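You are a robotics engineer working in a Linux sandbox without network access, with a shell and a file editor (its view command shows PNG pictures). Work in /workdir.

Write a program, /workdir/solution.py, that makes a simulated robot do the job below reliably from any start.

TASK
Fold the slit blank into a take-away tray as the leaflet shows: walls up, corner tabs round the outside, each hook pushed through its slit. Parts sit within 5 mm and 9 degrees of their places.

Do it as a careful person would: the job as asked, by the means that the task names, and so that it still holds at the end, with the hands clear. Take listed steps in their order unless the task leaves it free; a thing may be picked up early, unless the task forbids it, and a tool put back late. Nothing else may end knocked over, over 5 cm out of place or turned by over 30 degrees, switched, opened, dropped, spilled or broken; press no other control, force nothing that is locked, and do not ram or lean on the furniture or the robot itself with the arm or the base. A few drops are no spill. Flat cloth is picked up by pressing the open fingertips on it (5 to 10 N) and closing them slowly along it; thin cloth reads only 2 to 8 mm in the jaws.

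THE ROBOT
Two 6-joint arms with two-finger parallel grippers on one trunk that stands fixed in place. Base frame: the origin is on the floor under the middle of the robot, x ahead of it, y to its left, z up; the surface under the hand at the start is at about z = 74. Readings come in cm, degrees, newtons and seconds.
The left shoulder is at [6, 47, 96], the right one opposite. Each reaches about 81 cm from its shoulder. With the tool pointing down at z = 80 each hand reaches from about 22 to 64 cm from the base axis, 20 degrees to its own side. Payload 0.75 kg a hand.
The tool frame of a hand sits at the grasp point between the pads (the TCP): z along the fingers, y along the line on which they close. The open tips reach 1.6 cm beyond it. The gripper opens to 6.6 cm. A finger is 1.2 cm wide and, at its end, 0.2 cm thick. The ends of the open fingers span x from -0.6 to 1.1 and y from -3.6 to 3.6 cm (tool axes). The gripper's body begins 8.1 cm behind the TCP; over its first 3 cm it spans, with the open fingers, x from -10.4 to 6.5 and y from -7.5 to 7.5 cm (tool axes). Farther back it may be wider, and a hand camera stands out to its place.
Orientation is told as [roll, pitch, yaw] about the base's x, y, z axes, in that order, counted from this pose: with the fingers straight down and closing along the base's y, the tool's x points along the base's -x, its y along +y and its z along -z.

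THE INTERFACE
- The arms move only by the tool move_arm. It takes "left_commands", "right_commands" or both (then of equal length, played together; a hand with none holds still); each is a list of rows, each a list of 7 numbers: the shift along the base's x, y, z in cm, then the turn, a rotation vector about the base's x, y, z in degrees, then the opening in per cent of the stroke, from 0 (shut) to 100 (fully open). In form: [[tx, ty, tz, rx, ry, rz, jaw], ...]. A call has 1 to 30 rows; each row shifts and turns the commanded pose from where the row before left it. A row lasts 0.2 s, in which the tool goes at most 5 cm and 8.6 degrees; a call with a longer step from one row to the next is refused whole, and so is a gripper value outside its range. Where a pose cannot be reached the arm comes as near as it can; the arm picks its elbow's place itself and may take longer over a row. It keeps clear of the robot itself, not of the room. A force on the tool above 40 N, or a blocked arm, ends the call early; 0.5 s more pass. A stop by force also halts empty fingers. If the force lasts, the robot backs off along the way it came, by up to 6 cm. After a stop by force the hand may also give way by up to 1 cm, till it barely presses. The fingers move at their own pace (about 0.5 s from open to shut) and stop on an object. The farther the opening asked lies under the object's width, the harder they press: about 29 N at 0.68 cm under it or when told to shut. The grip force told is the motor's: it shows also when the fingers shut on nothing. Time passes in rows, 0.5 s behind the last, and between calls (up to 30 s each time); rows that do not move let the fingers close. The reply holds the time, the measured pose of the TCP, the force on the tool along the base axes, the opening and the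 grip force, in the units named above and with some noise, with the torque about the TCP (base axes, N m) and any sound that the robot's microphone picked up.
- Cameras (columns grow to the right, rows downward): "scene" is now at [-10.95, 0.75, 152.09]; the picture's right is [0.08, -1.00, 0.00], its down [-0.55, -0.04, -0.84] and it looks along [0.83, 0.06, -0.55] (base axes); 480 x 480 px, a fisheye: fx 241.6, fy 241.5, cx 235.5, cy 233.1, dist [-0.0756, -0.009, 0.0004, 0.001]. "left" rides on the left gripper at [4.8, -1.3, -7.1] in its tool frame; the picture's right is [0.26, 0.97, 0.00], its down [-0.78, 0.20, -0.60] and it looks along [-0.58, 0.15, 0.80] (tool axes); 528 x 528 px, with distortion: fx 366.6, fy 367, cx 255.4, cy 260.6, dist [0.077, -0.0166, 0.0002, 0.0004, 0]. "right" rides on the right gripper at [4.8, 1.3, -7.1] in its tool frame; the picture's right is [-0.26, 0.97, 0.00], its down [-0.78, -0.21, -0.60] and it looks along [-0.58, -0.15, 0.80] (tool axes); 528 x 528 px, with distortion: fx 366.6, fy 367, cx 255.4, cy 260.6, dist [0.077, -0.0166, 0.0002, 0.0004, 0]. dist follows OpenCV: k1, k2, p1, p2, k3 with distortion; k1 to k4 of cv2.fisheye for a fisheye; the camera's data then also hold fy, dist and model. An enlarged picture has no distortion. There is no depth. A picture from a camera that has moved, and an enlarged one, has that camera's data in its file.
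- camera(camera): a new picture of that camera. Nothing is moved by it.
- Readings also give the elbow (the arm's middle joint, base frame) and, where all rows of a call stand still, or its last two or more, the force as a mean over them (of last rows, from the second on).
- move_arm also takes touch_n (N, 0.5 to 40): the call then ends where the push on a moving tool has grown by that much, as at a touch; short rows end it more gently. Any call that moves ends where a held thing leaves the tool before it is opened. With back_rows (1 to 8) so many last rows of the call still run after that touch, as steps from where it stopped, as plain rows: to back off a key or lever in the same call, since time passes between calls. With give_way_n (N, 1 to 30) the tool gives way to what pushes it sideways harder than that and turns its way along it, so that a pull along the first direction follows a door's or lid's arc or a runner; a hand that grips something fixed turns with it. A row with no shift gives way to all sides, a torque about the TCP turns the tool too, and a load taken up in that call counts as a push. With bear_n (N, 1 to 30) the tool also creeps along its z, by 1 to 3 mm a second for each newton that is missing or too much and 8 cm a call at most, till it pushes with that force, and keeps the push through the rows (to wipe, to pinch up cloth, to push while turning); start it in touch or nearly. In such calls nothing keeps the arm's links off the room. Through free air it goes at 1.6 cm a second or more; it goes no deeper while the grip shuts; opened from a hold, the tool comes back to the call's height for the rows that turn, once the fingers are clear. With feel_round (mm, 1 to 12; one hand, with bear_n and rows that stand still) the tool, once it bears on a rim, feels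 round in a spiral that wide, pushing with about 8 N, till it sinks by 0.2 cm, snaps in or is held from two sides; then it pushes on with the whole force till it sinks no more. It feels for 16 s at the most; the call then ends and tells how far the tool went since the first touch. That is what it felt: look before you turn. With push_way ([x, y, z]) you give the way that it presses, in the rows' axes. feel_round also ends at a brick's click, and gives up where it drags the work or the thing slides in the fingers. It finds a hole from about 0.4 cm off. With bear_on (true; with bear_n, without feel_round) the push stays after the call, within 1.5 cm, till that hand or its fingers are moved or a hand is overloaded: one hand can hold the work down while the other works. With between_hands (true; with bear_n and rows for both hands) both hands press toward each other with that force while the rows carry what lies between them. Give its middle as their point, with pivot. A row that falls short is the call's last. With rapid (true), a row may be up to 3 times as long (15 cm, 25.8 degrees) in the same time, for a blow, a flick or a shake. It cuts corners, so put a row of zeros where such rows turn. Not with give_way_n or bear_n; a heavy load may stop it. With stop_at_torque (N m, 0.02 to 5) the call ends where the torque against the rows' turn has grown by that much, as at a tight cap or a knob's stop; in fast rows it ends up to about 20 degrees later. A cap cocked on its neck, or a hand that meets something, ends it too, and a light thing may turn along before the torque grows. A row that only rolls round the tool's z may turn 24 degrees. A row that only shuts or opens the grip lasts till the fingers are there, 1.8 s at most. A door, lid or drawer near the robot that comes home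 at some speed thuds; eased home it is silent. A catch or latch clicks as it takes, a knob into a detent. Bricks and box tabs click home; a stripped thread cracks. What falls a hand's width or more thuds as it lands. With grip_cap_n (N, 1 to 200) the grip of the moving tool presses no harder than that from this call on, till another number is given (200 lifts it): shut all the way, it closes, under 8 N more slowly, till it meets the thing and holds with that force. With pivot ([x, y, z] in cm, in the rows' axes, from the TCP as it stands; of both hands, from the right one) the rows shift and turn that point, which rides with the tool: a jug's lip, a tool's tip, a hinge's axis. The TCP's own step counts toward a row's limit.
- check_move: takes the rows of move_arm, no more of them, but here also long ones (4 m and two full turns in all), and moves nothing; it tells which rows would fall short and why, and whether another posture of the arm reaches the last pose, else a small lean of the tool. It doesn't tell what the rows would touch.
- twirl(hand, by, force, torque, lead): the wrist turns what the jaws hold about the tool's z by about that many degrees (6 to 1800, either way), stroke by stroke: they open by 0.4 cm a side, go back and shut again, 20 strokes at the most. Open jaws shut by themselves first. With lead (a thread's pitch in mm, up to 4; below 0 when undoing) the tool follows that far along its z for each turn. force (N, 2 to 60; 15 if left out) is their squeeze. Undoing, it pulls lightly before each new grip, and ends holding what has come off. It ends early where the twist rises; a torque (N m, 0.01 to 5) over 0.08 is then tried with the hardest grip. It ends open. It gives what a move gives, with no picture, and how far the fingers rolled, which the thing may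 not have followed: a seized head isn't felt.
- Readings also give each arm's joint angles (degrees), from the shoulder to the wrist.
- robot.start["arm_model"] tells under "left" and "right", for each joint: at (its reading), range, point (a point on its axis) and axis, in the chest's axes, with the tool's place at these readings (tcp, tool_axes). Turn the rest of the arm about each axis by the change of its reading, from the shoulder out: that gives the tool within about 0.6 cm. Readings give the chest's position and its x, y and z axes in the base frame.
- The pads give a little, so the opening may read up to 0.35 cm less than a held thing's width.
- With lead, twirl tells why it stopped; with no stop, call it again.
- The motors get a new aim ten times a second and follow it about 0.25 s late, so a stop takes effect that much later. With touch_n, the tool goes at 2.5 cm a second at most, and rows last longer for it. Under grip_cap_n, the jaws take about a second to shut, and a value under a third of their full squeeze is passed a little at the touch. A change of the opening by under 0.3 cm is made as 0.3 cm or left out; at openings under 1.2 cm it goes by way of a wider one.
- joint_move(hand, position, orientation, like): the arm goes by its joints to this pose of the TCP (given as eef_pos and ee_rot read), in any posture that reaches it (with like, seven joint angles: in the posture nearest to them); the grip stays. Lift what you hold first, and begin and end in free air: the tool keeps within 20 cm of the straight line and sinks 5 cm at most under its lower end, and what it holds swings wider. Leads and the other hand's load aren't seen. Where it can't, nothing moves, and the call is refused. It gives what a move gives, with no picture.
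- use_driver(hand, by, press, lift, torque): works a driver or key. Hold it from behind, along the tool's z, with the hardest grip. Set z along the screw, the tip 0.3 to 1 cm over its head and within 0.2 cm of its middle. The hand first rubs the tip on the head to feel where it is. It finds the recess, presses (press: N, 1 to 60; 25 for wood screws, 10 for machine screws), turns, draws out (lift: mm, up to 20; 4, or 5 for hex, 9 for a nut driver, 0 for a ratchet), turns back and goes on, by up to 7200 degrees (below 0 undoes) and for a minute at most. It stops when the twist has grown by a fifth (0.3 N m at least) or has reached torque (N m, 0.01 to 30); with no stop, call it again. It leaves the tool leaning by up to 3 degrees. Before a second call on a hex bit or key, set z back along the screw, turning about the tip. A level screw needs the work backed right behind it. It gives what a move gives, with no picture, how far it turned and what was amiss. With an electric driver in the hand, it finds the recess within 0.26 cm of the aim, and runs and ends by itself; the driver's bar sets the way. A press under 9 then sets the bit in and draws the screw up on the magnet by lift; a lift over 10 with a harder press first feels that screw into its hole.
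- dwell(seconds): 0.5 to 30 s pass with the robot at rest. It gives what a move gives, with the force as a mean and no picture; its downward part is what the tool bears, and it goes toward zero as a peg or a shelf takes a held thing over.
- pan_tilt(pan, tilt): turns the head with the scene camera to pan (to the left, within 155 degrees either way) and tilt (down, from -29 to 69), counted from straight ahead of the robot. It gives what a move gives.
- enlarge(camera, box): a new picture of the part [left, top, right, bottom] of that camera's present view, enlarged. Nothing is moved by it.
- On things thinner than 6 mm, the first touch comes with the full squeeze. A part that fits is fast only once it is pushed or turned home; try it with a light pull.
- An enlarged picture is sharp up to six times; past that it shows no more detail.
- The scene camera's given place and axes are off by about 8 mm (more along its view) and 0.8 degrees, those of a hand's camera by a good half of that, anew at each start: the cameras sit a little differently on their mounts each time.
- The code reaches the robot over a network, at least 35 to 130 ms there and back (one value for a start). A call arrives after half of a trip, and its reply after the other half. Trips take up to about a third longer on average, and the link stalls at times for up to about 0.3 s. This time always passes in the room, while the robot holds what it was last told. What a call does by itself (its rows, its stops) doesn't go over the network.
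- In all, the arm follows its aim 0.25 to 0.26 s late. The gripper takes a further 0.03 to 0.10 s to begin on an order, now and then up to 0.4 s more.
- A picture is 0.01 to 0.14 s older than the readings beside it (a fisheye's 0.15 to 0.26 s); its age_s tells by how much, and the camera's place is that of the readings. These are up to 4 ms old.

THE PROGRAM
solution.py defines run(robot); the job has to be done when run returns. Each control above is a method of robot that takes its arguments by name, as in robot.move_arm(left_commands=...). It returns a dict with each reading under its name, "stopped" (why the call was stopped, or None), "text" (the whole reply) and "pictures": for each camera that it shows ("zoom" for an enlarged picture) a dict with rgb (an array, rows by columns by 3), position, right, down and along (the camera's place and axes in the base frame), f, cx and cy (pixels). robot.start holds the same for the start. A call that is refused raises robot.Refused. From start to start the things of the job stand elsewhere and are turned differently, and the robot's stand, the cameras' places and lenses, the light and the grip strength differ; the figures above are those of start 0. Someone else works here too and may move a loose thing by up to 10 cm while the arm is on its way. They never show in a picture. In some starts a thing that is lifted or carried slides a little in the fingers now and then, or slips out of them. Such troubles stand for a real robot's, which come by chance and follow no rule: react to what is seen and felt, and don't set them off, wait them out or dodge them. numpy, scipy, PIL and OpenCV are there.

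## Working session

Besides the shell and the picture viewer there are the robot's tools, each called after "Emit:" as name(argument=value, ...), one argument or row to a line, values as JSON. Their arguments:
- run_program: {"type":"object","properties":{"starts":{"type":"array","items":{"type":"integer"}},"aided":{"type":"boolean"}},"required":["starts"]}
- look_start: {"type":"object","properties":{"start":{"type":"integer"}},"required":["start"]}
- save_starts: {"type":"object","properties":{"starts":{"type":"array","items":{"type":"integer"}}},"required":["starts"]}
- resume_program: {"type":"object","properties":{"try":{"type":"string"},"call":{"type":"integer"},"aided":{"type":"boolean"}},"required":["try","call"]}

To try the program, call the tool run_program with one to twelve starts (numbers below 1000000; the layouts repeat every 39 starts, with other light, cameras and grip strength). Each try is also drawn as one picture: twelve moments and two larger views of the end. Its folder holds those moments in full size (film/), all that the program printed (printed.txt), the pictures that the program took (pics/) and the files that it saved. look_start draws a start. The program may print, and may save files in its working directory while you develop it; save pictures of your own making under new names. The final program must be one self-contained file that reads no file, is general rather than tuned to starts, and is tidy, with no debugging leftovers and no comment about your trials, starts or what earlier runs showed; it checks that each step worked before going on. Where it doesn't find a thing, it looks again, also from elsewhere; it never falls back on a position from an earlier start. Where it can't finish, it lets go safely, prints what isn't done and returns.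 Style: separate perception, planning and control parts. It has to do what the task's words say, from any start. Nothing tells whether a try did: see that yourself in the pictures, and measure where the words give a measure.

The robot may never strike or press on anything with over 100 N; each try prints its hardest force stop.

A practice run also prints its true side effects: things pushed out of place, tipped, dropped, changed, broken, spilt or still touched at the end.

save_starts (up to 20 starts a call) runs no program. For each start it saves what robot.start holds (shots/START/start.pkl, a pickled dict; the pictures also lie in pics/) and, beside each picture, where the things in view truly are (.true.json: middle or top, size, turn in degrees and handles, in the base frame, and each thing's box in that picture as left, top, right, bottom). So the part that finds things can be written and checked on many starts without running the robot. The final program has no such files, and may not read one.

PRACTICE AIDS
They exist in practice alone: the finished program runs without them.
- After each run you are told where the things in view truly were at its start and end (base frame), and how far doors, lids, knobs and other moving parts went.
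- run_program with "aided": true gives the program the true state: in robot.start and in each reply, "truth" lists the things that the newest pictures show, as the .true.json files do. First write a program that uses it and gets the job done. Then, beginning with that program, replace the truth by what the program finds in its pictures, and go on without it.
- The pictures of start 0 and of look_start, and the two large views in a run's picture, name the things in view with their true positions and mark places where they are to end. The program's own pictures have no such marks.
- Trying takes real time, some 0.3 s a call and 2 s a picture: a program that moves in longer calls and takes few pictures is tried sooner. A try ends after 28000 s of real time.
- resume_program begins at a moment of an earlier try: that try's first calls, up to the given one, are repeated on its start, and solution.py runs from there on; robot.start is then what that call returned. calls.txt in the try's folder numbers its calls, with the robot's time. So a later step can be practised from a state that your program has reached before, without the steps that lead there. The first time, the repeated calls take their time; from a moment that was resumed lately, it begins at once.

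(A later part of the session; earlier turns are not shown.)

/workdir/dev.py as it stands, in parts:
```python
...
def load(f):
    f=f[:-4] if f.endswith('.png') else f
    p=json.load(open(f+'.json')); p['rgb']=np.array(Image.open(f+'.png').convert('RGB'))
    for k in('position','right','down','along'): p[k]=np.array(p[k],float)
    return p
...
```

```bash
cd /workdir && sed -n 330,640p exp_common.py; for f in e12 e13 e14 e15 e16 e17 e18 e19; do echo "### $f"; cat $f.py; done
```

```text
    D=L.tool(h)@inverse(T0);B.x[:2]=apply(D,c)[:2];B.x[5]+=to_rotvec(D[:3,:3])[2];B.loosen([0,1,5],[.3,.3,2])
class Knee:
    """vertical tool at an upright crease; a along the parent, n inward, z height, spin toward the fold"""
    def __init__(s,L,h,flap,cam=-1): s.L,s.h,s.flap,s.cam,s.arm=L,h,flap,cam,L.arms[h];s.fix()
    def fix(s):
        p=PANELS[s.flap];F=s.L.belief.frames()[p.parent];s.o=apply(F,p.crease)*vec(1,1,0)+vec(0,0,74)
        s.a=unit((F[:3,:3]@p.outward)*vec(1,1,0));n=np.cross(UP,s.a);s.sense=np.sign(n@F[:3,2]);s.n=n*s.sense
    def T(s,a,n,z,spin=0):
        x=s.cam*s.a;R=np.column_stack([x,np.cross(-UP,x),-UP])
        return about(s.o,UP,s.sense*spin)@pose(R,s.o+a*s.a+n*s.n+z*UP-R@TIP)
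    def tip(s):
        p=apply(s.L.tool(s.h),TIP)-s.o;return vec(p@s.a,p@s.n,p[2])
    def st(s,t): print('   ',t,s.tip(),'w %.2f'%s.arm.opening,vec(s.arm.force@s.a,s.arm.force@s.n,s.arm.force[2]),s.L.reply[s.h+'_gripper_force'])
    def go(s,a,n,z,spin=0,**o): return s.L.follow(s.h,[s.T(a,n,z,spin)],**o)
    def settle(s,a,n,z,spin=0,**o): return s.L.settle(s.h,s.T(a,n,z,spin),**o)
def twist(L,h,c,top=100):
    s=Knee(L,h,('hook',*c));a=.95
    s.go(a+1,1,7,opening=6.6);L.rest();L.look(h,'far');s.fix()
    s.go(a,0,4.5);L.rest();L.look(h,'near');s.fix()
    s.go(a,0,1.9,opening=3.5);L.rest();L.look(h,'down');s.fix()
    s.settle(a,0,1.9);s.st('at');L.grip(h,0);s.st('pinched');L.look(h,'pinched',fit=False)
    for lo,hi in ((0,top/2),(top/2,top)):
        L.follow(h,[s.T(a,0,1.9,t) for t in np.linspace(lo,hi,7)[1:]]);s.st('twisted');L.look(h,'twisted',fit=False)
    L.rest(3)
    L.follow(h,[s.T(a,0,1.9,t) for t in np.linspace(top,55,5)[1:]]);L.grip(h,1.5);s.go(a,0,4.5,55)
    s.go(a+.5,0,4.5,opening=6.6);L.rest();L.look(h,'after twist')
def channel(L,h,c,w=1.0,g=.35):
    s=Knee(L,h,('hook',*c));n=g+.08-w/2
    s.go(2.0,n,1.8,opening=3.5);L.rest();L.look(h,'ready');s.fix()
    L.grip(h,w);s.settle(1.7,n,1.8);s.st('start')
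    for a in (1.1,.7,.3,-.1,-.5):
        s.go(a,n,1.8,speed=.2);s.st('a %.1f'%a);L.look(h,'a %.1f'%a,fit=False)
    L.grip(h,0);s.st('squeezed');L.look(h,'squeezed',fit=False);L.rest(10);L.look(h,'squeezed',fit=False)
    L.grip(h,3);s.go(-.5,n,4.5);s.go(1.5,0,4.5,opening=6.6);L.rest();L.look(h,'after squeeze')
def edge_lift(L,h,flap,u,v0,v1,cam,cap=4,tops=(5,10,20,30),slack=.16,follow=1.0,press=2,far=True,pics=True):
    """pinch between v0 and v1 at u (blank frame) and turn the flap up"""
    A=L.arms[h];w=abs(v1-v0)+2*slack;v=(v0+v1)/2;y=(0,cam,0)
    T=lambda z:L.at((u,v,z),-UP,y)
    st=lambda t:print('   ',t,L.tipb(h),'w %.2f'%A.opening,L.belief.blank()[:3,:3].T@A.force,L.reply[h+'_gripper_force'])
    if far: L.follow(h,[T(7)],opening=6.6);L.follow(h,[T(2.5)]);L.rest();L.look(h)
    L.follow(h,[T(1.2)],opening=w);L.rest();L.look(h)
    L.settle(h,T(.7),within=.06);L.follow(h,[T(.4)]);st('over')
    L.lean(h,vec(0,0,-press),travel=L.tipb(h)[2]-.0);st('down')
    L.grip(h,0,grip_cap_n=cap);st('shut')
    if pics: L.look(h,'shut',fit=False)
    A.goal=A.joints.copy();T0=L.tool(h);p=PANELS[flap];B=L.belief.blank();c=apply(B,p.crease);ax=B[:3,:3]@p.axis
    tip=apply(T0,TIP);t0=0
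    def P(t):
        q=apply(about(c,ax,t),tip);return about(q,ax,t*follow)@pose(None,q-tip)@T0
    for t1 in tops:
        L.follow(h,[P(t) for t in np.linspace(t0,t1,5)[1:]],free=False,force=vec(0,0,.5));t0=t1;st('to %d'%t1)
        if pics: L.look(h,'lift %d'%t1,fit=False)
        if A.opening<abs(v1-v0)-.8: break
    L.grip(h,w+.5,grip_cap_n=200);T1=L.tool(h);L.follow(h,[pose(None,(0,0,2.5))@T1],free=False);L.rest();L.look(h,'released')
def pinch(L,h,u,v0,v1,cam,cap,far=True,slack=.16,press=2):
    A=L.arms[h];w=abs(v1-v0)+2*slack;v=(v0+v1)/2;y=(0,cam,0)
    T=lambda z:L.at((u,v,z),-UP,y)
    if far: L.follow(h,[T(7)],opening=6.6);L.follow(h,[T(2.5)]);L.rest();L.look(h)
    L.follow(h,[T(1.2)],opening=w);L.rest();L.look(h)
    L.settle(h,T(.7),within=.06);L.follow(h,[T(.4)]);st(L,h,'over')
    L.lean(h,vec(0,0,-press),travel=L.tipb(h)[2]-.0);st(L,h,'down')
    L.grip(h,0,grip_cap_n=cap);L.rest(1);st(L,h,'shut');A.goal=A.joints.copy()
def st(L,h,t):
    A=L.arms[h];print('   ',t,L.tipb(h),'w %.2f'%A.opening,L.belief.blank()[:3,:3].T@A.force,L.reply[h+'_gripper_force'])
def peek(L,h,tag):
    B=L.belief;x,P=B.x.copy(),B.P.copy();B.loosen([0,1,2,5],[.1,.1,.15,.5]);L.look(h,tag);B.x,B.P=x,P
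def wring(L,h,flap,tops,rise=.35,pics=True,least=2.3):
    A=L.arms[h];T0=L.tool(h);p=PANELS[flap];B=L.belief.blank();c=apply(B,p.crease);ax=B[:3,:3]@p.axis;t0=0
    P=lambda t:pose(None,(0,0,rise))@about(c,ax,t)@T0
    L.follow(h,[P(0)],free=False,speed=.08,force=vec(0,0,.3));st(L,h,'risen')
    for t1 in tops:
        L.follow(h,[P(t) for t in np.linspace(t0,t1,int((t1-t0)/2)+1)[1:]],free=False);t0=t1;st(L,h,'to %d'%t1)
        if pics: L.look(h,'wring %d'%t1,fit=False)
        if A.opening<least: break
    return P,t0
def resync(L,h,tag='',doubt=(.3,.3,1.5)):
    """aided: place from truth, then fit"""
    L.note(L.robot.camera(camera=h));c,yaw,_=L.place;B=L.belief;yaw=B.x[5]+wrap(yaw-B.x[5],180)
    B.forget([0,1,5],[c[0],c[1],yaw],[.1,.1,.5]);return L.look(h,tag)
def pin(L,h,flap,along,cam,a=15,d=1.1,F=16):
    s=Hinge(L,h,flap,along,cam)
    s.go(d,7,a,0,jaw=6.6);L.rest();L.look(h,'pin');s.go(d,2,a,0);s.go(d,.6,a,0)
    L.lean(h,vec(0,0,-3),travel=s.tip()[1]-.1);L.lean(h,vec(0,0,-F));s.st('pinned');return s
def book(L,h,flap,tops,follow=0,pics=True,other=None,least=None,step=1.5,back=0):
    A=L.arms[h];T0=L.tool(h);p=PANELS[flap];B=L.belief.blank();c=apply(B,p.crease);ax=-B[:3,:3]@p.axis;tip=apply(T0,TIP);t0=0;A.goal=A.joints.copy()
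    def P(t):
        q=apply(about(c,ax,t),tip);return about(q,ax,t*follow)@pose(None,q-tip)@T0
    for t1 in tops:
        ts=np.linspace(t0,t1,int(abs(t1-t0)/step)+2)[1:]
        if t0==0: ts=np.r_[.2,.4,.7,1,ts[ts>1]]
        ok=L.follow(h,[P(t) for t in ts],free=False,force=vec(0,0,.7));t0=t1;st(L,h,'to %d'%t1)
        if pics: L.look(other or h,'book %d'%t1,fit=False)
        if not ok or (least and A.opening<least): return False
    L.rest(3);L.follow(h,[P(t) for t in np.linspace(t0,back,int(t0/3)+2)[1:]],free=False);st(L,h,'back')
    return True
def fork(L,h,flap,along,cam,a=0,deep=1.2,pics=True):
    s=Hinge(L,h,flap,along,cam);t0=L.belief.angle(flap);ez=3.79*S(t0)+.08;ed=3.79*C(t0)
    w=5;s.go(ed+.8,6,a,w);L.rest();L.look(h,'fork');t0=L.belief.angle(flap);ez=3.79*S(t0)+.08;ed=3.79*C(t0)
    z=max(.3,ez-deep);hh=(ez-z)/C(a+5);s.go(ed+.8,z+.5,a,w);s.go(ed+.6,z,a,w);s.st('beside')
    def at(t,w):   # the outer finger's face carries the edge
        return s.T(3.79*C(t)-hh*S(a+5)+.08*S(t),3.79*S(t)+.08-hh*C(a+5),a,w)
    gap=lambda t:max(0,hh*np.tan(np.radians(85-a-t))+.16/S(min(90,t+a)))
    w0=min(w,gap(t0)+.3);L.follow(h,[at(t0,w0)],opening=w0,free=False,speed=.3);s.st('caught')
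    if pics: L.look(h,'caught',fit=False)
    ts=np.linspace(t0,85-a,9)[1:];A=s.arm;path=[];q=None
    for t in ts: q=L.joints_for(h,pose(None,(0,0,.15))@at(t,gap(t)),q);path.append(q)
    jaws=[100*gap(t)/6.6 if t<75-a else 0 for t in ts]
    aims=A.aims_for(path,np.zeros(6),False)
    for i in (0,4):
        L.send({h:aims[i:i+4]},{h:jaws[i:i+4]});s.st('forked')
        if pics: L.look(h,'forked',fit=False)
    return s
def travel(L,h,T,opening=None):
    A=L.arms[h];q=A.kinematics.solve(T)-L.belief.x[L.belief.ERRORS[h]];q0=A.joints;n=int(np.abs(q-q0).max()/6)+1
    print('travel',h,q,'margin %.0f'%A.kinematics.margin(q))
    path=[q0+(q-q0)*k/n for k in range(1,n+1)];jaw=A.jaw if opening is None else 100*opening/6.6
    if L.send({h:A.aims_for(path,np.zeros(6),True)},{h:[jaw]*n}): A.learn(q0)
def land(L,h,T,point=TIP,press=2,high=.5,bias=.17,within=.05):
    """T: pose at contact"""
    A=L.arms[h];T=pose(None,(0,0,-bias))@T;p=apply(T,point);r=p-A.kinematics.shoulder;rad=np.hypot(*r[:2]);way=np.r_[r[:2]/rad*-r[2]/rad,1]
    up=lambda k:pose(None,way*k)@T
    L.follow(h,[up(high+.35)]);L.follow(h,[up(high)])
    for k in range(4):
        d=apply(L.tool(h),point)-p;miss=d-way*d[2]
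        if np.hypot(*miss[:2])<within: break
        L.follow(h,[up(high+.35)]);L.follow(h,[up(high)])
    print('    land',k,miss)
    L.lean(h,vec(0,0,-press),point,travel=apply(L.tool(h),point)[2]-p[2])
def pinch(L,h,u,v0,v1,cam,cap,far=True,slack=.16,press=2):
    A=L.arms[h];w=abs(v1-v0)+2*slack;v=(v0+v1)/2;y=(0,cam,0)
    T=lambda z:L.at((u,v,z),-UP,y)
    if far: L.follow(h,[T(7)],opening=6.6);L.follow(h,[T(2.5)]);L.rest();L.look(h)
    L.follow(h,[T(1.2)],opening=w);L.rest();L.look(h)
    land(L,h,T(0),press=press);st(L,h,'down')
    L.grip(h,0,grip_cap_n=cap);L.rest(1);st(L,h,'shut');A.goal=A.joints.copy()
def pin(L,h,flap,along,cam,a=15,d=1.1,F=16):
    s=Hinge(L,h,flap,along,cam)
    s.go(d,7,a,0,jaw=6.6);s.go(d,2,a,0,jaw=6.6);L.rest();L.look(h,'pin')
    L.grip(h,0);land(L,h,s.T(d,.16,a,0),within=.3);L.lean(h,vec(0,0,-F));s.st('pinned');return s
def book(L,h,flap,tops,follow=0,pics=True,other=None,least=None,step=1.5,back=0,dwell=3):
    A=L.arms[h];T0=L.tool(h);p=PANELS[flap];B=L.belief.blank();c=apply(B,p.crease);ax=-B[:3,:3]@p.axis;tip=apply(T0,TIP);t0=0;A.goal=A.joints.copy()
    def P(t):
        q=apply(about(c,ax,t),tip);return about(q,ax,t*follow)@pose(None,q-tip)@T0
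    ok=True
    for t1 in tops:
        ts=np.linspace(t0,t1,int(abs(t1-t0)/step)+2)[1:]
        if t0==0: ts=np.r_[.2,.4,.7,1,ts[ts>1]]
        ok=L.follow(h,[P(t) for t in ts],free=False,force=vec(0,0,.7));t0=t1;st(L,h,'to %d'%t1)
        if pics: L.look(other,'book %d'%t1,fit=False)
        if not ok or (least and A.opening<least): break
    L.rest(dwell);T=L.tool(other);L.follow(other,[T@pose(None,(0,0,-1))],free=False,speed=.3);L.follow(other,[T@pose(None,(0,0,-7))],opening=6.6)
    L.follow(h,[P(t) for t in np.linspace(t0,back,int(t0/3)+2)[1:]],free=False);st(L,h,'back')
    return ok
def truth_place(L,h,tag=''):
    L.look(h,tag,fit=False);c,yaw,_=L.place;B=L.belief;yaw=B.x[5]+wrap(yaw-B.x[5],180)
    B.forget([0,1,5],[c[0],c[1],yaw],[.1,.1,.5])
    for f,a in L.new.items(): B.forget([B.index(f)],a,.5)
def regrip(L,h,flap,along,cam,zt=1.7):
    s=Hinge(L,h,flap,along,cam);p=apply(inverse(s.frame())@L.tool(h),TIP)
    L.follow(h,[s.T(.05,max(p[2],2.9),0,0)],free=False,speed=.3,spin=3);L.rest(2);s.st('upright')
    L.grip(h,1.3);L.follow(h,[s.T(.2,zt,0,0)],speed=.4);L.grip(h,0);s.st('regripped');return s
def vclamp(L,h,flap,along,cam,zf=1.7,pics=False,look=True):
    s=Hinge(L,h,flap,along,cam);A=s.arm;t0=L.belief.angle(flap)
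    if look:
        L.follow(h,[s.T(3.79*C(t0)*.6,6,0,0)],opening=6.6);L.rest();L.look(h,'clamp');t0=L.belief.angle(flap)
    zE=lambda t:3.79*S(t)+.08
    z0=float(np.clip(zE(t0)-1.6,.15,zf));h0=zE(t0)-z0
    def state(t):
        z=min(zf,zE(t)-h0);inner=(z-.08)/np.tan(np.radians(t))-.08/S(t);outer=3.79*C(t)+.08*S(t)-.094*(zE(t)-z)
        return (inner+outer)/2,z,outer-inner
    d,z,w=state(t0);w0=min(6.6,max(w,0)+1.6);print('    clamp from %.0f'%t0,d,z,w)
    L.follow(h,[s.T(d,zE(t0)+1,0,0)],opening=w0);L.follow(h,[s.T(d,z+.4,0,0)]);L.follow(h,[s.T(d,z,0,0)]);s.st('beside')
    ts=np.linspace(t0,max(t0,84),10);path=[];q=None;jaws=[]
    for t in ts:
        d,z,w=state(t);q=L.joints_for(h,s.T(d,z,0,0),q);path.append(q);jaws.append(100*w/6.6 if w>.5 else 0)
    aims=A.aims_for(path,np.zeros(6),False)
    for i,j in ((0,1),(1,4),(4,7),(7,10)) if pics else ((0,1),(1,10)):
        L.send({h:aims[i:j]},{h:jaws[i:j]});s.st('closing')
        if pics: L.look(h,'closing',fit=False)
    if A.opening<.05 or A.opening>.4: raise Trouble('no clamp')
    return s
def overfold(L,h,flap,along,cam,top=160,a=12,r=2.9,dwell=2,w=6.59,pics=True):
    s=Hinge(L,h,flap,along,cam);t0=L.belief.angle(flap)
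    s.go(3.79*C(t0)+1.2,6,a,w);L.rest();L.look(h,'before overfold');t0=L.belief.angle(flap)
    def spot(t):
        if t<90-a-6:
            deep=1.1;return 3.79*C(t)+.08*S(t)-deep*S(a+5),max(.3,3.79*S(t)+.08-deep*C(a+5))
        return r*C(t)+.08*S(t),.08+r*S(t)-.08*C(t)
    d,z=spot(t0);s.go(3.79*C(t0)+1.0,z+.8,a,w);s.go(d+1.0,z,a,w);s.st('beside')
    R=s.frame()[:3,:3]
    for lo,hi in ((t0,90),(90,top)):
        L.follow(h,[s.T(*spot(t),a,w) for t in np.linspace(lo,hi,int((hi-lo)/6)+2)],free=False,point=s.pt(w),force=R@vec(-S(hi),0,C(hi))*2.5);s.st('to %d'%hi)
        if hi==top: L.rest(dwell)
        if pics: L.look(h,'at %d'%hi,fit=False)
    L.follow(h,[s.T(*spot(t),a,w) for t in np.linspace(top,75,8)]+[s.T(2,5.5,a,w)],free=False);L.rest();L.look(h,'released',fit=False)
    for f,x in L.new.items(): L.belief.forget([L.belief.index(f)],x,.5)
    return s
def unclamp(L,h):
    L.grip(h,4.5);T=L.tool(h);L.follow(h,[pose(None,(0,0,5))@T],free=False);L.grip(h,6.6)
def shove(L,h,flap,along,cam,top=88,a=20,pre=.7,w=6.59,pics=True,dwell=1):
    s=Hinge(L,h,flap,along,cam);t0=L.belief.angle(flap)
    s.go(3.79*C(t0)+1.2,6,a,w);s.go(3.79*C(t0)+1.2,2.5,a,w);L.rest();L.look(h,'before shove');t0=L.belief.angle(flap)
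    def spot(t):
        ez=3.79*S(t)+.08;z=max(.2,ez-1.4);deep=(ez-z)/C(a+5)
        if t<85-a: return 3.79*C(t)+.08*S(t)-deep*S(a+5)-np.interp(t,[30,60],[pre,0]),z
        return z/np.tan(np.radians(t))+.08,z
    d,z=spot(t0);s.go(3.79*C(t0)+.8,z+.6,a,w);s.go(d+pre+.6,z,a,w);s.st('beside')
    R=s.frame()[:3,:3]
    for lo,hi in ((t0,t0+1),(t0+1,35),(35,60),(60,top)):
        L.follow(h,[s.T(*spot(t),a,w) for t in np.linspace(lo,hi,int((hi-lo)/5)+2)],free=False,speed=.3,point=s.pt(w),force=R@vec(-S(hi),0,C(hi))*2.5);s.st('to %d'%hi)
        if hi==top: L.rest(dwell)
        if pics: L.look(h,'at %d'%hi,fit=False)
    L.follow(h,[s.T(*spot(t),a,w) for t in np.linspace(top,45,5)]+[s.T(4,5.5,a,w)],free=False);L.rest();L.look(h,'released',fit=False)
    for f,x in L.new.items(): L.belief.forget([L.belief.index(f)],x,.5)
    return s
def lclamp(L,h,flap,along,cam,lean=15,deep=2.6,pics=False,look=True):
    s=Hinge(L,h,flap,along,cam);A=s.arm;t0=L.belief.angle(flap)
    if look:
        L.follow(h,[s.T(3.79*C(t0)*.6,6,0,0)],opening=6.6);L.rest();L.look(h,'clamp');t0=L.belief.angle(flap)
    lean=lean*np.clip((45-t0)/20,0,1)
    h0=min(deep,(3.79*S(t0)+.08-.08*C(t0)-.15)/C(lean+5))
    def state(t):
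        a=lean*np.clip((65-t)/25,0,1);hh=h0+(deep-h0)*np.clip((t-max(t0,40))/max(1,80-max(t0,40)),0,1)
        y=vec(C(a),-S(a));up=vec(S(a),C(a));E=vec(3.79*C(t)+.08*S(t),3.79*S(t)+.08-.08*C(t))
        w=hh/np.tan(np.radians(t+a))+.16/S(t+a)-.094*hh;p=E-hh*up-.094*hh*y-max(w,0)/2*y
        return p[0],p[1],a,w
    d,z,a,w=state(t0);w0=min(6.6,max(w,0)+1.4);print('    clamp from %.0f'%t0,vec(d,z,a,w))
    L.follow(h,[s.T(d,3.79*S(t0)+1.5,a,0)],opening=w0);L.follow(h,[s.T(d,z+.6,a,0)]);L.follow(h,[s.T(d,z+.7*S(a),a,0)]);s.st('beside')
    ts=np.linspace(t0,max(t0,84),14);path=[];q=None;jaws=[]
    for t in ts:
        d,z,a,w=state(t);q=L.joints_for(h,s.T(d,z,a,0),q);path.append(q);jaws.append(100*(w-.35)/6.6 if w>.5 else 0)
    aims=A.aims_for(path,np.zeros(6),False)
    for i,j in ((0,1),(1,4),(4,8),(8,14)) if pics else ((0,1),(1,14)):
        L.send({h:aims[i:j]},{h:jaws[i:j]});s.st('closing')
        if pics: L.look(h,'closing',fit=False)
    if A.opening<.05 or A.opening>.5: raise Trouble('no clamp')
    return s
def curl(L,h,c,w=1.45,r=.72,zt=1.7,top=122,pics=True,dwell=0):
    s=Knee(L,h,('hook',*c));D=2.6-zt
    def T(e,sp,w,extra=0):
        K=vec(r*C(e)+(.08+extra)*S(e),r*S(e)-(.08+extra)*C(e));a=vec(C(sp),S(sp));n=vec(-S(sp),C(sp))
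        p=K+a*(.5+.2*D)-n*(w/2+.094*D)
        return s.T(p@a,p@n,zt,sp)
    e0=L.belief.angle(s.flap)
    L.follow(h,[pose(None,(0,0,2))@T(e0,-25,w,.6)],opening=w);L.follow(h,[T(e0,-25,w,.6)]);L.rest();L.look(h,'ready');s.fix()
    L.settle(h,T(e0,-25,w,.25),within=.06);s.st('start')
    sp=lambda e:np.interp(e,[90,125],[-25,-12])
    for lo,hi in ((e0,90),(90,top)):
        L.follow(h,[T(e,sp(e),w) for e in np.linspace(lo,hi,5)],free=False,force=-1.5*s.a);s.st('to %d'%hi)
        if pics: L.look(h,'to %d'%hi,fit=False)
    L.follow(h,[T(e,np.interp(e,[top,180],[-12,0]),np.interp(e,[top,180],[w,0])) for e in np.linspace(top,180,4)[1:]],free=False,opening=0,grip_cap_n=15,force=-1*s.a);s.st('squeezed')
    if dwell: L.rest(dwell)
    if pics: L.look(h,'squeezed',fit=False)
    L.grip(h,3,grip_cap_n=200);s.go(0,0,4.5,free=False);s.go(1.5,0,3,opening=6.6);L.rest();L.look(h,'after squeeze')
def tuck(L,h,c,cam,dv=1.7,zt=1.7,pics=True):
    s=Hinge(L,h,('end',c[0]),c[0]*c[1]*(10.9-dv),cam);t0=L.belief.angle(('tab',*c));A=s.arm
    w=5.5;L.follow(h,[s.T(-1+w/2,7,0,0)],opening=w);L.rest();L.look(h,'over tuck')
    L.follow(h,[s.T(-1+w/2,zt,0,0)]);L.rest();L.look(h,'down')
    for w in (3.2,2.6,2,1.4,.9,0):
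        L.follow(h,[s.T(-.15+max(w,.5)/2,zt,0,0)],opening=w,free=False);s.st('w %.1f'%w)
        if pics: L.look(h,'w %.1f'%w,fit=False)
    L.grip(h,4);L.follow(h,[s.T(1,5,0,0)],free=False);L.rest();L.look(h,'released',fit=False)
def tabtwist(L,h,c,top=65,a=2.0):
    s=Knee(L,h,('tab',*c));t0=L.belief.angle(s.flap)
    s.go(a,0,5,t0,opening=2.5);L.rest();L.look(h,'near');s.fix()
    s.settle(a,0,2.4,t0);L.grip(h,0);s.st('pinched')
    L.follow(h,[s.T(a,0,2.4,t) for t in np.linspace(t0,top,8)[1:]]);s.st('twisted');L.look(h,'twisted',fit=False);return s
def tuck(L,h,c,r=2.35,zt=2.2,w=5,pics=True):
    s=Knee(L,h,('tab',*c),cam=1);D=3.6-zt;t0=L.belief.angle(s.flap)
    def T(t,w,extra=0):
        sp=90-(90-t)*.45;K=vec(r*C(t)+(.08+extra)*S(t),r*S(t)-(.08+extra)*C(t));a=vec(C(sp),S(sp));n=vec(-S(sp),C(sp))
        p=K-a*(.5+.2*D)+n*(w/2+.094*D*(t<80))
        return s.T(p@a,p@n,zt,sp)
    travel(L,h,pose(None,(0,0,4))@T(t0,w,.7),opening=w);L.rest();L.look(h,'over');s.fix()
    L.follow(h,[T(t0,w,.7)]);L.rest();L.look(h,'ready');s.fix()
    lo=t0
    for hi in (65,75,82,90):
        L.follow(h,[T(t,w) for t in np.linspace(lo,hi,5)],free=False);s.st('to %d'%hi);lo=hi
        if pics: L.look(h,'to %d'%hi,fit=False)
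    A=s.arm;ws=np.linspace(w,.45,8)[1:];aims=A.aims_for([L.joints_for(h,T(90,x)) for x in ws],np.zeros(6),False)
    L.send({h:aims},{h:[100*x/6.6*(x>.5) for x in ws]});s.st('pinched');L.look(h,'pinched',fit=False)
    L.grip(h,4);L.follow(h,[pose(None,(0,0,2.5))@T(90,0)],free=False);L.rest();L.look(h,'released',fit=False)
def tiltwall(L,h,flap,deg):
    p=PANELS[flap];B=L.belief.blank();c=apply(B,p.crease);ax=B[:3,:3]@p.axis;T=L.tool(h);L.arms[h].goal=L.arms[h].joints.copy()
    L.follow(h,[about(c,ax,t)@T for t in np.linspace(0,deg,int(abs(deg)/4)+2)[1:]],free=False)
def tiltpinch(L,hc,h,k,along,cam,beta=42,zt=1.2,pics=True,low=None):
    B=L.belief;flap=('side',k);p=PANELS[flap];T=B.blank();ax=T[:3,:3]@p.axis;A=L.arms[h]
    low=apply(T,(0,-k*(low or 10.9),0));T0=L.tool(hc);L.arms[hc].goal=L.arms[hc].joints.copy()
    L.follow(hc,[about(low,ax,t)@T0 for t in np.linspace(0,beta,15)[1:]],free=False);st(L,hc,'tilted')
    D=L.tool(hc)@inverse(T0);s=Hinge(L,h,flap,along,cam);F0=s.frame();F=pose(F0[:3,:3],apply(D,F0[:3,3]));s.frame=lambda:F
    zE=lambda t:3.79*S(t)+.08
    def state(t):
        inner=(zt-.08)/np.tan(np.radians(t))-.08/S(t);outer=3.79*C(t)+.08*S(t)-.094*(zE(t)-zt)
        return (inner+outer)/2,outer-inner
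    d,w=state(beta);travel(L,h,s.T(d,7,0,0),opening=6.6);L.rest();L.look(h,'over',fit=False)
    L.follow(h,[s.T(d,zt+.4,0,0)]);L.follow(h,[s.T(d,zt,0,0)]);s.st('beside');L.rest();L.look(h,'beside',fit=False)
    path=[];q=None;jaws=[]
    for t in np.linspace(beta,86,8):
        d,w=state(t);q=L.joints_for(h,s.T(d,zt,0,0),q);path.append(q);jaws.append(100*w/6.6 if w>.5 else 0)
    aims=A.aims_for(path,np.zeros(6),False)
    for i,j in ((0,1),(1,8)):
        L.send({h:aims[i:j]},{h:jaws[i:j]});s.st('closing');L.look(h,'closing',fit=False)
    print(L.reply['text'])
    L.grip(hc,2.5);L.follow(hc,[L.tool(hc)@pose(None,(0,0,-4))],free=False);L.look(hc,'let go',fit=False)
    L.follow(hc,[pose(None,(0,0,16))@T0],opening=6.6)
    P=L.tool(h);c=F[:3,3]
    L.follow(h,[pose(None,apply(about(low,ax,-t),c)-c)@P for t in np.linspace(0,beta,15)[1:]],free=False,force=vec(0,0,-2));s.frame=lambda:F0;s.st('lowered');L.look(hc,'lowered',fit=False)
    L.lean(h,vec(0,0,-4),travel=.3);s.st('pressed');truth_place(L,hc,'pressed')
### e12
def fine(L,h,flap,along,cam,a,P,press,gap=.3,w=6.59):
    s=Hinge(L,h,flap,along,cam,show=False);r=3.79;A=s.arm;pt=s.pt(w)
    s.go(r+gap+.3,1.0,a,w);L.rest();L.look(h)
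    s.go(r+gap,.7,a,w);s.go(r+gap,.35,a,w)
    L.lean(h,vec(0,0,-press),pt,travel=s.tip()[1]-.03)
    d0,z0,v0=s.tip(w);A.goal=A.joints.copy();R=s.frame()[:3,:3]
    def show(t,pic=False):
        if pic: L.note(L.robot.camera(camera=h))
        print('  %-10s'%t,np.round(s.tip(w),3),'F',np.round(R.T@A.force,1),'dq',A.joints-q0,'aim',A.aim-A.joints,L.new.get(flap) if pic else '')
    q0=A.joints.copy();print('TRY',a,P,press);show('down')
    s.go(r-.05,z0,a,w,v0,fd=-P*.5,fz=-press,free=False,speed=.1);show('half')
    s.go(r-.05,z0,a,w,v0,fd=-P,fz=-press,free=False,speed=.1);show('full')
    d1,z1,v1=s.tip(w);a0=A.aim.copy();aims=[a0];q=None
    for t in (2.5,5,7.5):
        q=L.joints_for(h,s.T(d1-r+r*C(t),z1+r*S(t),a,w,v1),q)
        aims+=A.aims_for([q],A.load_for(R@(P*vec(-C(t),0,-S(t))+1*vec(-S(t),0,C(t))),pt),False)
    for k in (.3,.5,.7,.85,1,1.5,2,3):
        i=min(int(k),2);L.send({h:[aims[i]+(aims[i+1]-aims[i])*(k-i)]},{h:[A.jaw]});show('k%.2f'%k,k>.4)
        if s.tip(w)[0]<3.3: break
    d,z,v=s.tip();s.go(max(d,3.8)+.6,z+.3,a,6.6,free=False);L.belief.loosen([0,1,5],[.05,.05,.2])
def run(robot):
    L=Lab.resume(robot,'030',8)
    f=('end',-1);s=Hinge(L,'left',f,-2,1);s.go(5.3,6,10,6.6);s.go(5.3,1.6,10,6.6);L.rest();L.look('left')
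    fine(L,'left',f,-2,1,10,11,4)
    fine(L,'left',f,-2,1,10,11,2)
    fine(L,'left',f,-2,1,20,11,4)
    fine(L,'left',f,-2,1,10,16,4)
### e13
def run(robot):
    L=Lab.resume(robot,'030',8);f=('side',1)
    s=raise_wall(L,'left',f,9,1);L.check('side lifted')
    stroke(s,95,a=15,dwell=3);s.go(3,8,10,6.6);L.follow('left',[L.at((-20,8,10),-UP,(0,1,0))])
    # drag toward the robot by the holder
    T=L.tool('right');L.lean('right',vec(0,0,-6));L.arms['right'].goal=L.arms['right'].joints
    L.follow('right',[pose(None,(-4,-4,0))@T],free=False,force=vec(-2,-2,-7),speed=.7)
    L.belief.x[:2]+=(L.tool('right')-T)[:2,3];L.belief.loosen([0,1,5],[.5,.5,3])
    unhold(L,'right');L.check('dragged')
    clamp(L,'right',f,-12,1);L.check('clamped')
    twist(L,'left',(-1,1));L.check('twisted')
    channel(L,'left',(-1,1));L.check('hooked')
### e14
def run(robot):
    L=Lab.resume(robot,'030',8);h='left';unhold(L,'right');A=L.arms[h]
    pinch(L,h,-17,11.35,14.5,1,4);L.check('pinched')
    P,t=wring(L,h,('side',1),(6,12,20,28,36,44,52,58))
    L.grip(h,4.2,grip_cap_n=200);L.follow(h,[P(t)@pose(None,(0,0,-2))],free=False);L.follow(h,[L.at((-17,13,5),-UP,(0,1,0))],opening=6.6);L.rest();L.belief.loosen([0,1,5],[.5,.5,2]);L.look(h,'released')
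    L.check('side wrung')
    pinch(L,h,-17.07,8.02,10.8,1,4);L.check('pinched')
    P,t=wring(L,h,('end',-1),(6,12,20,28,36,44),least=2.0)
    L.grip(h,3.3,grip_cap_n=200);L.follow(h,[P(t)@pose(None,(0,0,-2))],free=False);L.follow(h,[L.at((-17,9,5),-UP,(0,1,0))],opening=6.6);L.rest();L.belief.loosen([0,1,5],[.5,.5,2]);L.look(h,'released')
    L.check('end wrung')
### e15
def run(robot):
    L=Lab.resume(robot,'041',34)
    ok=book(L,'right',('end',-1),(25,46),follow=.3,other='left',least=2.2,back=1)
    L.grip('right',3.2,grip_cap_n=200);unhold(L,'right')
    L.belief.forget(L.belief.ERRORS['left'],0,L.belief.JOINT_DOUBT)
    L.follow('left',[L.at((-17,9,4),-UP,(0,1,0))]);L.rest();resync(L,'left','after book');L.check('booked')
    if L.belief.angle(('end',-1))>10:
        fork(L,'left',('end',-1),0,1,a=20);L.check('forked')
### e16
def run(robot):
    L=Lab.resume(robot,'042',49)
    vclamp(L,'left',('end',-1),0,1,pics=True);truth_place(L,'left','clamped');L.check('clamped')
    carry(L,'left',(0,-3));truth_place(L,'left','carried')
    travel(L,'right',L.at((16,0,8),-UP,(1,0,0)))
    pin(L,'right',('end',1),-4,1);L.check('pinned')
    book(L,'left',('end',1),(48,),follow=0,other='right',back=0);truth_place(L,'right','booked');L.check('booked')
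    travel(L,'right',L.at((8,-12,8),-UP,(0,-1,0)))
    pin(L,'right',('side',-1),8,1,a=0);L.check('pinned')
    book(L,'left',('side',-1),(20,46),follow=1,other='right',back=0);truth_place(L,'right','booked');L.check('booked')
### e17
def run(robot):
    L=Lab.resume(robot,'044',103)
    carry(L,'left',(1.5,0),-8);truth_place(L,'left','carried')
    travel(L,'right',L.at((16,0,8),-UP,(1,0,0)))
    overfold(L,'right',('end',1),0,1,top=160);L.check('overfolded')
    L.rest(10);L.look('right','later',fit=False)
    vclamp(L,'right',('end',1),0,1,look=True);L.check('clamped')
    unclamp(L,'left');truth_place(L,'left','unclamped')
    overfold(L,'left',('end',-1),0,1,top=172,dwell=.5);L.check('overfolded')
### e18
def run(robot):
    L=Lab.resume(robot,'049',167)
    unclamp(L,'right');truth_place(L,'right','free')
    z=(-S(15),0,-C(15));L.follow('right',[L.at((10,-6,7),z,(1,0,0))],opening=0)
    hold(L,'right',(10,-6),z,(1,0,0),F=20)
    shove(L,'left',('side',-1),-6,-1,top=75,pre=.3);unhold(L,'right');truth_place(L,'right','free');L.check('shoved')
    lclamp(L,'left',('side',-1),-4,-1,lean=0,pics=True)
    truth_place(L,'right','clamped');L.check('clamped')
    s=Knee(L,'right',('hook',1,-1));travel(L,'right',s.T(2,1,8))
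    twist(L,'right',(1,-1));L.check('twisted')
    channel(L,'right',(1,-1));L.check('hooked')
### e19
def run(robot):
    L=Lab.resume(robot,'055',322);h='left'
    L.grip(h,0,grip_cap_n=27);st(L,h,'cap');L.look('right','cap',fit=False)
    L.rest(2);st(L,h,'later')
    L.arms[h].goal=L.arms[h].joints.copy()
    L.follow(h,[pose(None,(0,0,.4))@L.tool(h)],free=False);st(L,h,'lifted');L.look('right','lifted',fit=False)
    L.grip(h,0,grip_cap_n=200);st(L,h,'nocap');L.look('right','nocap',fit=False)
    L.grip(h,.05);st(L,h,'.05');L.grip(h,0);st(L,h,'0');L.look('right','re',fit=False)
    L.grip(h,.35);st(L,h,'.35');L.grip(h,0);st(L,h,'0');L.look('right','re',fit=False)
    for k in range(3):
        tiltwall(L,h,('side',1),3);st(L,h,'tilt');L.look('right','tilt',fit=False)
        L.lean(h,vec(0,0,-3),travel=.3);st(L,h,'pressed');L.look('right','pressed',fit=False)
```

View /workdir/start0/pics/000_scene.png

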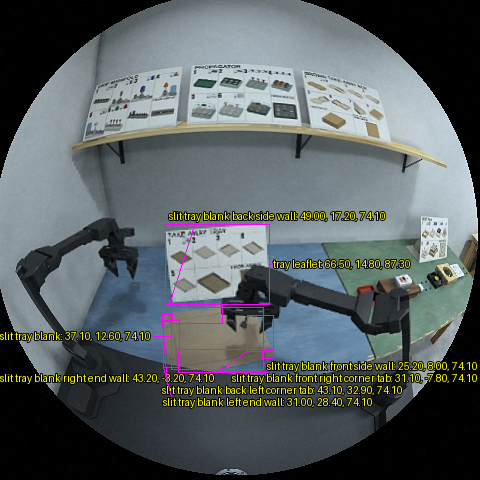

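```bash
cd /workdir && cat top.py dev.py mont.py; ls shots/0 shots/0/pics pics | head -40; cat shots/0/pics/000_scene.true.json | head -c 2500; ls runs | head -80
```

```text
from lib import *
import pickle,json,sys
from PIL import Image
tiles=[]
for n in range(39):
    st=pickle.load(open(f'shots/{n}/start.pkl','rb'));p=Picture(st['pictures']['scene'])
    k=2.0;ys=np.arange(50,-50,-1/k);xs=np.arange(85,0,-1/k)
    X,Y=np.meshgrid(xs,ys,indexing='ij');P=np.c_[X.ravel(),Y.ravel(),np.full(X.size,74)]
    uv=p.pixels(apply(inverse(p.pose),P)).reshape(*X.shape,2).astype(np.float32)
    im=cv2.remap(p.rgb,uv[...,0],uv[...,1],cv2.INTER_LINEAR)
    im=(255*(im/255.)**.7).astype(np.uint8).copy()
    px=lambda q:(int((50-q[1])*k),int((85-q[0])*k))
    for t in json.load(open(f'shots/{n}/pics/000_scene.true.json'))['things']:
        if t['name'] in('slit tray blank','tray leaflet'):
            a,b=(19.6,14.7) if 'blank' in t['name'] else (t['size'][0]/2,t['size'][1]/2)
            R=turn(UP,t['yaw']);c=[px(R@vec(a*i,b*j,0)+t['centre']) for i,j in((1,1),(1,-1),(-1,-1),(-1,1))]
            cv2.polylines(im,[np.array(c)],True,(255,0,0) if 'blank' in t['name'] else (255,255,0),1)
    cv2.line(im,px((24,50)),px((24,-50)),(0,255,0));cv2.putText(im,str(n),(3,14),0,.5,(255,0,255),2)
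    tiles.append(im)
tiles.append(tiles[0]*0)
Image.fromarray(np.vstack([np.hstack(tiles[i*8:i*8+8]) for i in range(5)])).save('m0.png')
import json,numpy as np,cv2,glob,os,pickle
from PIL import Image
from scipy.spatial.transform import Rotation as Rot
from scipy.ndimage import map_coordinates
from scipy.optimize import least_squares
def load(f):
    f=f[:-4] if f.endswith('.png') else f
    p=json.load(open(f+'.json')); p['rgb']=np.array(Image.open(f+'.png').convert('RGB'))
    for k in('position','right','down','along'): p[k]=np.array(p[k],float)
    return p
def plot(series,w=320,h=240,title='',line=False):
    """series: list of (x,y)"""
    im=np.full((h,w,3),255,np.uint8)
    X=np.concatenate([np.asarray(s[0],float) for s in series]);Y=np.concatenate([np.asarray(s[1],float) for s in series])
    x0,x1,y0,y1=X.min(),X.max()+1e-9,Y.min(),Y.max()+1e-9
    f=lambda x,y:(int(35+(x-x0)/(x1-x0)*(w-42)),int(h-18-(y-y0)/(y1-y0)*(h-36)))
    if y0<0<y1: cv2.line(im,f(x0,0),f(x1,0),(190,190,190))
    if x0<0<x1: cv2.line(im,f(0,y0),f(0,y1),(190,190,190))
    for (x,y),c in zip(series,[(0,0,220),(220,0,0),(0,150,0),(200,140,0),(150,0,150),(0,150,150)]*3):
        P=[f(a,b) for a,b in zip(x,y)]
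        for p in P: cv2.circle(im,p,2,c,-1)
        if line: cv2.polylines(im,[np.array(P)],False,c)
    T=lambda t,p:cv2.putText(im,t,p,0,.36,(0,0,0))
    T(f'{y1:.2f}',(0,24));T(f'{y0:.2f}',(0,h-18));T(f'{x0:.1f}',(30,h-4));T(f'{x1:.1f}',(w-40,h-4));T(title,(60,12))
    return im
def overlay(fit):
    im=fit.picture.rgb.copy()
    if not hasattr(fit,'uv'): return im
    for u,h,c,l in zip(fit.uv,fit.hit,fit.on_card,fit.lit):
        col=((0,255,255) if c else (0,255,0)) if h else ((255,0,0) if l else (120,120,120))
        cv2.circle(im,(int(u[0]*16),int(u[1]*16)),16,col,-1,cv2.LINE_AA,4)
    return im
def true_place(truth):
    T={t['name'][16:]:t for t in truth if t['name'].startswith('slit')}
    b=T[''];c=np.array(b['centre']);yaw=b['yaw']
    if yaw>0: yaw-=180
    return c,yaw
import sys
from PIL import Image, ImageDraw
def mont(files,out,cols=3,size=None,labels=None):
    ims=[Image.open(f).convert('RGB') if isinstance(f,str) else Image.fromarray(f) for f in files]
    if size: ims=[m.resize((size,int(size*m.height/m.width)),Image.LANCZOS) for m in ims]
    w=max(m.width for m in ims);h=max(m.height for m in ims)
    rows=(len(ims)+cols-1)//cols
    W=Image.new('RGB',(w*cols,h*rows))
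    for i,m in enumerate(ims):
        d=ImageDraw.Draw(m)
        t=labels[i] if labels else (files[i].split('/')[-1] if isinstance(files[i],str) else '')
        d.rectangle([0,0,6*len(t)+4,12],fill=(0,0,0)); d.text((2,0),t,fill=(255,255,0))
        W.paste(m,(w*(i%cols),h*(i//cols)))
    W.save(out)
if __name__=='__main__':
    mont(sys.argv[4:],sys.argv[1],int(sys.argv[2]),int(sys.argv[3]) or None)
pics:

shots/0:
pics
start.pkl

shots/0/pics:
000_left.json
000_left.png
000_left.true.json
000_right.json
000_right.png
000_right.true.json
000_scene.json
000_scene.png
000_scene.true.json
{"time_s": 0.0, "things": [{"name": "slit tray blank", "centre": [37.1, 12.6, 74.1], "size": [30.1, 21.8, 0.2], "yaw": -69.0, "tilt": 0, "foot_top_z": [74.0, 74.2], "box": [171, 307, 263, 369]}, {"name": "slit tray blank front right corner tab", "centre": [31.1, -7.8, 74.1], "moves": "turns", "axis": [-0.93, -0.36, 0.0], "pivot": [30.6, -6.3, 74.1], "now": 0.0, "shut_open": [90.0, 0.0], "box": [262, 350, 273, 358]}, {"name": "slit tray blank front side wall", "centre": [25.2, 8.0, 74.1], "moves": "turns", "axis": [-0.36, 0.93, 0.0], "pivot": [27.0, 8.7, 74.1], "now": 0.0, "shut_open": [90.0, 0.0], "box": [178, 349, 267, 372]}, {"name": "slit tray blank front right hook", "centre": [31.9, -9.8, 74.1], "moves": "turns", "axis": [-0.93, -0.36, 0.0], "pivot": [31.8, -9.3, 74.1], "now": 0.0, "shut_open": [90.0, 0.0]}, {"name": "slit tray blank right end wall", "centre": [43.2, -3.2, 74.1], "handles": [[43.6, -4.3, 74.1]], "moves": "turns", "axis": [-0.93, -0.36, 0.0], "pivot": [42.5, -1.5, 74.1], "now": 0.0, "shut_open": [90.0, 0.0], "box": [247, 315, 273, 351]}, {"name": "slit tray blank back left hook", "centre": [42.3, 35.0, 74.1], "moves": "turns", "axis": [0.93, 0.36, 0.0], "pivot": [42.5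, 34.5, 74.1], "now": 0.0, "shut_open": [90.0, 0.0]}, {"name": "slit tray blank back left corner tab", "centre": [43.1, 32.9, 74.1], "moves": "turns", "axis": [0.93, 0.36, 0.0], "pivot": [43.7, 31.5, 74.1], "now": 0.0, "shut_open": [90.0, 0.0], "box": [162, 314, 172, 321]}, {"name": "slit tray blank left end wall", "centre": [31.0, 28.4, 74.1], "handles": [[30.6, 29.4, 74.1]], "moves": "turns", "axis": [0.93, 0.36, 0.0], "pivot": [31.7, 26.6, 74.1], "now": 0.0, "shut_open": [90.0, 0.0], "box": [163, 320, 179, 367]}, {"name": "slit tray blank back side wall", "centre": [49.0, 17.2, 74.1], "moves": "turns", "axis": [0.36, -0.93, 0.0], "pivot": [47.3, 16.5, 74.1], "now": 0.0, "shut_open": [90.0, 0.0], "box": [169, 304, 222, 323]}, {"name": "slit tray blank back right corner tab", "centre": [55.2, 1.5, 74.1], "moves": "turns", "axis": [-0.93, -0.36, 0.0], "pivot": [54.7, 2.9, 74.1], "now": 0.0, "shut_open": [90.0, 0.0]}, {"name": "slit tray blank back right hook", "centre": [56.0, -0.5, 74.1], "moves": "turns", "axis": [-0.93, -0.36, 0.0], "pivot": [55.8, 0.0, 74.1], "now": 0.0, "shut_open": [90.0, 0.0]}, {"name": "tray leaflet", "centre": [66.5, 14.8, 87.3], "size": [42.0, 19.3, 26.5], "yaw": -75.0, "tilt": 0, "foot_top_z": [74.0, 100.5], "box": [165, 224, 269, 304]}]}003_start0
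004_start0
005_start0
006_start1
007_start11
008_start11
009_start11
009_start18
010_start33
011_start33
012_start33
013_start33
014_start33
015_start33
016_start33
017_start33
018_start33
019_start33
020_start33
021_start33
022_start33
023_start33
024_start2
025_start2
026_start2
026_start30
026_start35
027_start2
028_start2
029_start2
030_start2
031_start2
032_start2
033_start2
034_start2
035_start2
036_start2
037_start2
038_start2
039_start2
040_start2
041_start2
042_start2
043_start2
044_start2
045_start2
046_start2
047_start2
048_start2
049_start2
050_start2
051_start2
052_start2
053_start2
054_start2
055_start2
056_start2
```

```bash
cd /workdir && python3 top.py && cp m0.png layouts.png; ls runs/003_start0 runs/003_start0/pics | head -50; python3 - <<'E'
import json
for n in range(39):
    T={t['name']:t for t in json.load(open(f'/workdir/shots/{n}/pics/000_scene.true.json'))['things']}
    b=T.get('slit tray blank');l=T.get('tray leaflet')
    print(n,b and (b['centre'][:2],b['yaw']),l and (l['centre'][:2],l['yaw']),[k for k in T if not k.startswith('slit') and k!='tray leaflet'])
E
```

```text
runs/003_start0:
film.png
printed.txt
solution.py
0 ([37.1, 12.6], -69.0) ([66.5, 14.8], -75.0) []
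1 ([29.6, -2.6], -107.0) ([61.1, -18.7], -88.0) []
2 ([35.3, 4.4], -80.0) ([72.1, -5.3], -78.0) []
3 ([31.4, 0.0], -108.0) ([57.9, -21.7], -111.0) []
4 ([30.4, 0.1], -70.0) None []
5 ([28.1, 0.3], -79.0) ([58.6, 8.2], -91.0) []
6 ([34.8, 9.0], -94.0) ([71.4, 0.0], -72.0) []
7 ([37.9, -16.8], -122.0) ([66.6, -21.6], -124.0) []
8 ([42.9, 13.3], -101.0) None []
9 ([35.9, 8.7], -111.0) ([67.2, 18.8], -97.0) []
10 ([37.5, -2.6], 88.0) ([67.3, -0.5], -86.0) []
11 ([38.3, -2.1], -88.0) ([66.1, -13.9], -110.0) []
12 ([32.7, 5.7], -92.0) None []
13 ([46.5, 6.8], -91.0) None []
14 ([28.9, 12.9], -95.0) ([64.3, 24.5], -107.0) []
15 ([31.5, 3.5], -94.0) ([59.5, -9.8], -88.0) []
16 ([35.8, 10.2], -62.0) ([67.4, 23.0], -78.0) []
17 ([35.0, -1.8], -116.0) ([58.6, -20.7], -100.0) []
18 ([37.3, 1.6], -82.0) ([66.2, -5.2], -84.0) []
19 ([40.6, 6.5], -106.0) None []
20 ([26.9, 10.9], -71.0) ([66.2, 18.6], -91.0) []
21 ([31.2, 15.1], -70.0) ([64.2, 12.0], -81.0) []
22 ([41.5, 1.9], -114.0) ([70.3, -3.4], -112.0) []
23 ([34.4, 6.0], -105.0) ([68.3, -1.0], -72.0) []
24 ([45.3, 0.8], -90.0) None []
25 ([38.0, -2.4], -79.0) ([68.9, -6.0], -96.0) []
26 ([29.4, 20.6], -83.0) ([58.3, 23.1], -81.0) []
27 ([39.6, 4.8], -121.0) ([71.4, -12.2], -81.0) []
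28 ([36.2, -20.8], -110.0) ([65.2, -36.5], -137.0) []
29 ([29.7, -4.5], -121.0) ([69.7, -1.4], -120.0) []
30 ([39.8, -0.1], -101.0) ([73.0, 6.2], -90.0) []
31 ([34.7, 5.6], -84.0) ([62.9, 3.8], -78.0) []
32 ([34.2, 7.1], -99.0) ([66.0, 3.2], -98.0) []
33 ([35.4, 0.9], -87.0) None []
34 ([39.9, 11.9], -76.0) ([69.4, 27.2], -95.0) []
35 ([41.0, 9.5], -109.0) ([73.6, 10.4], -98.0) []
36 ([28.7, 4.1], -81.0) ([66.9, 9.4], -70.0) []
37 ([37.6, -0.1], -117.0) ([73.5, -0.6], -119.0) []
38 ([42.7, 8.9], -99.0) None []ls: cannot access 'runs/003_start0/pics': No such file or directory
```

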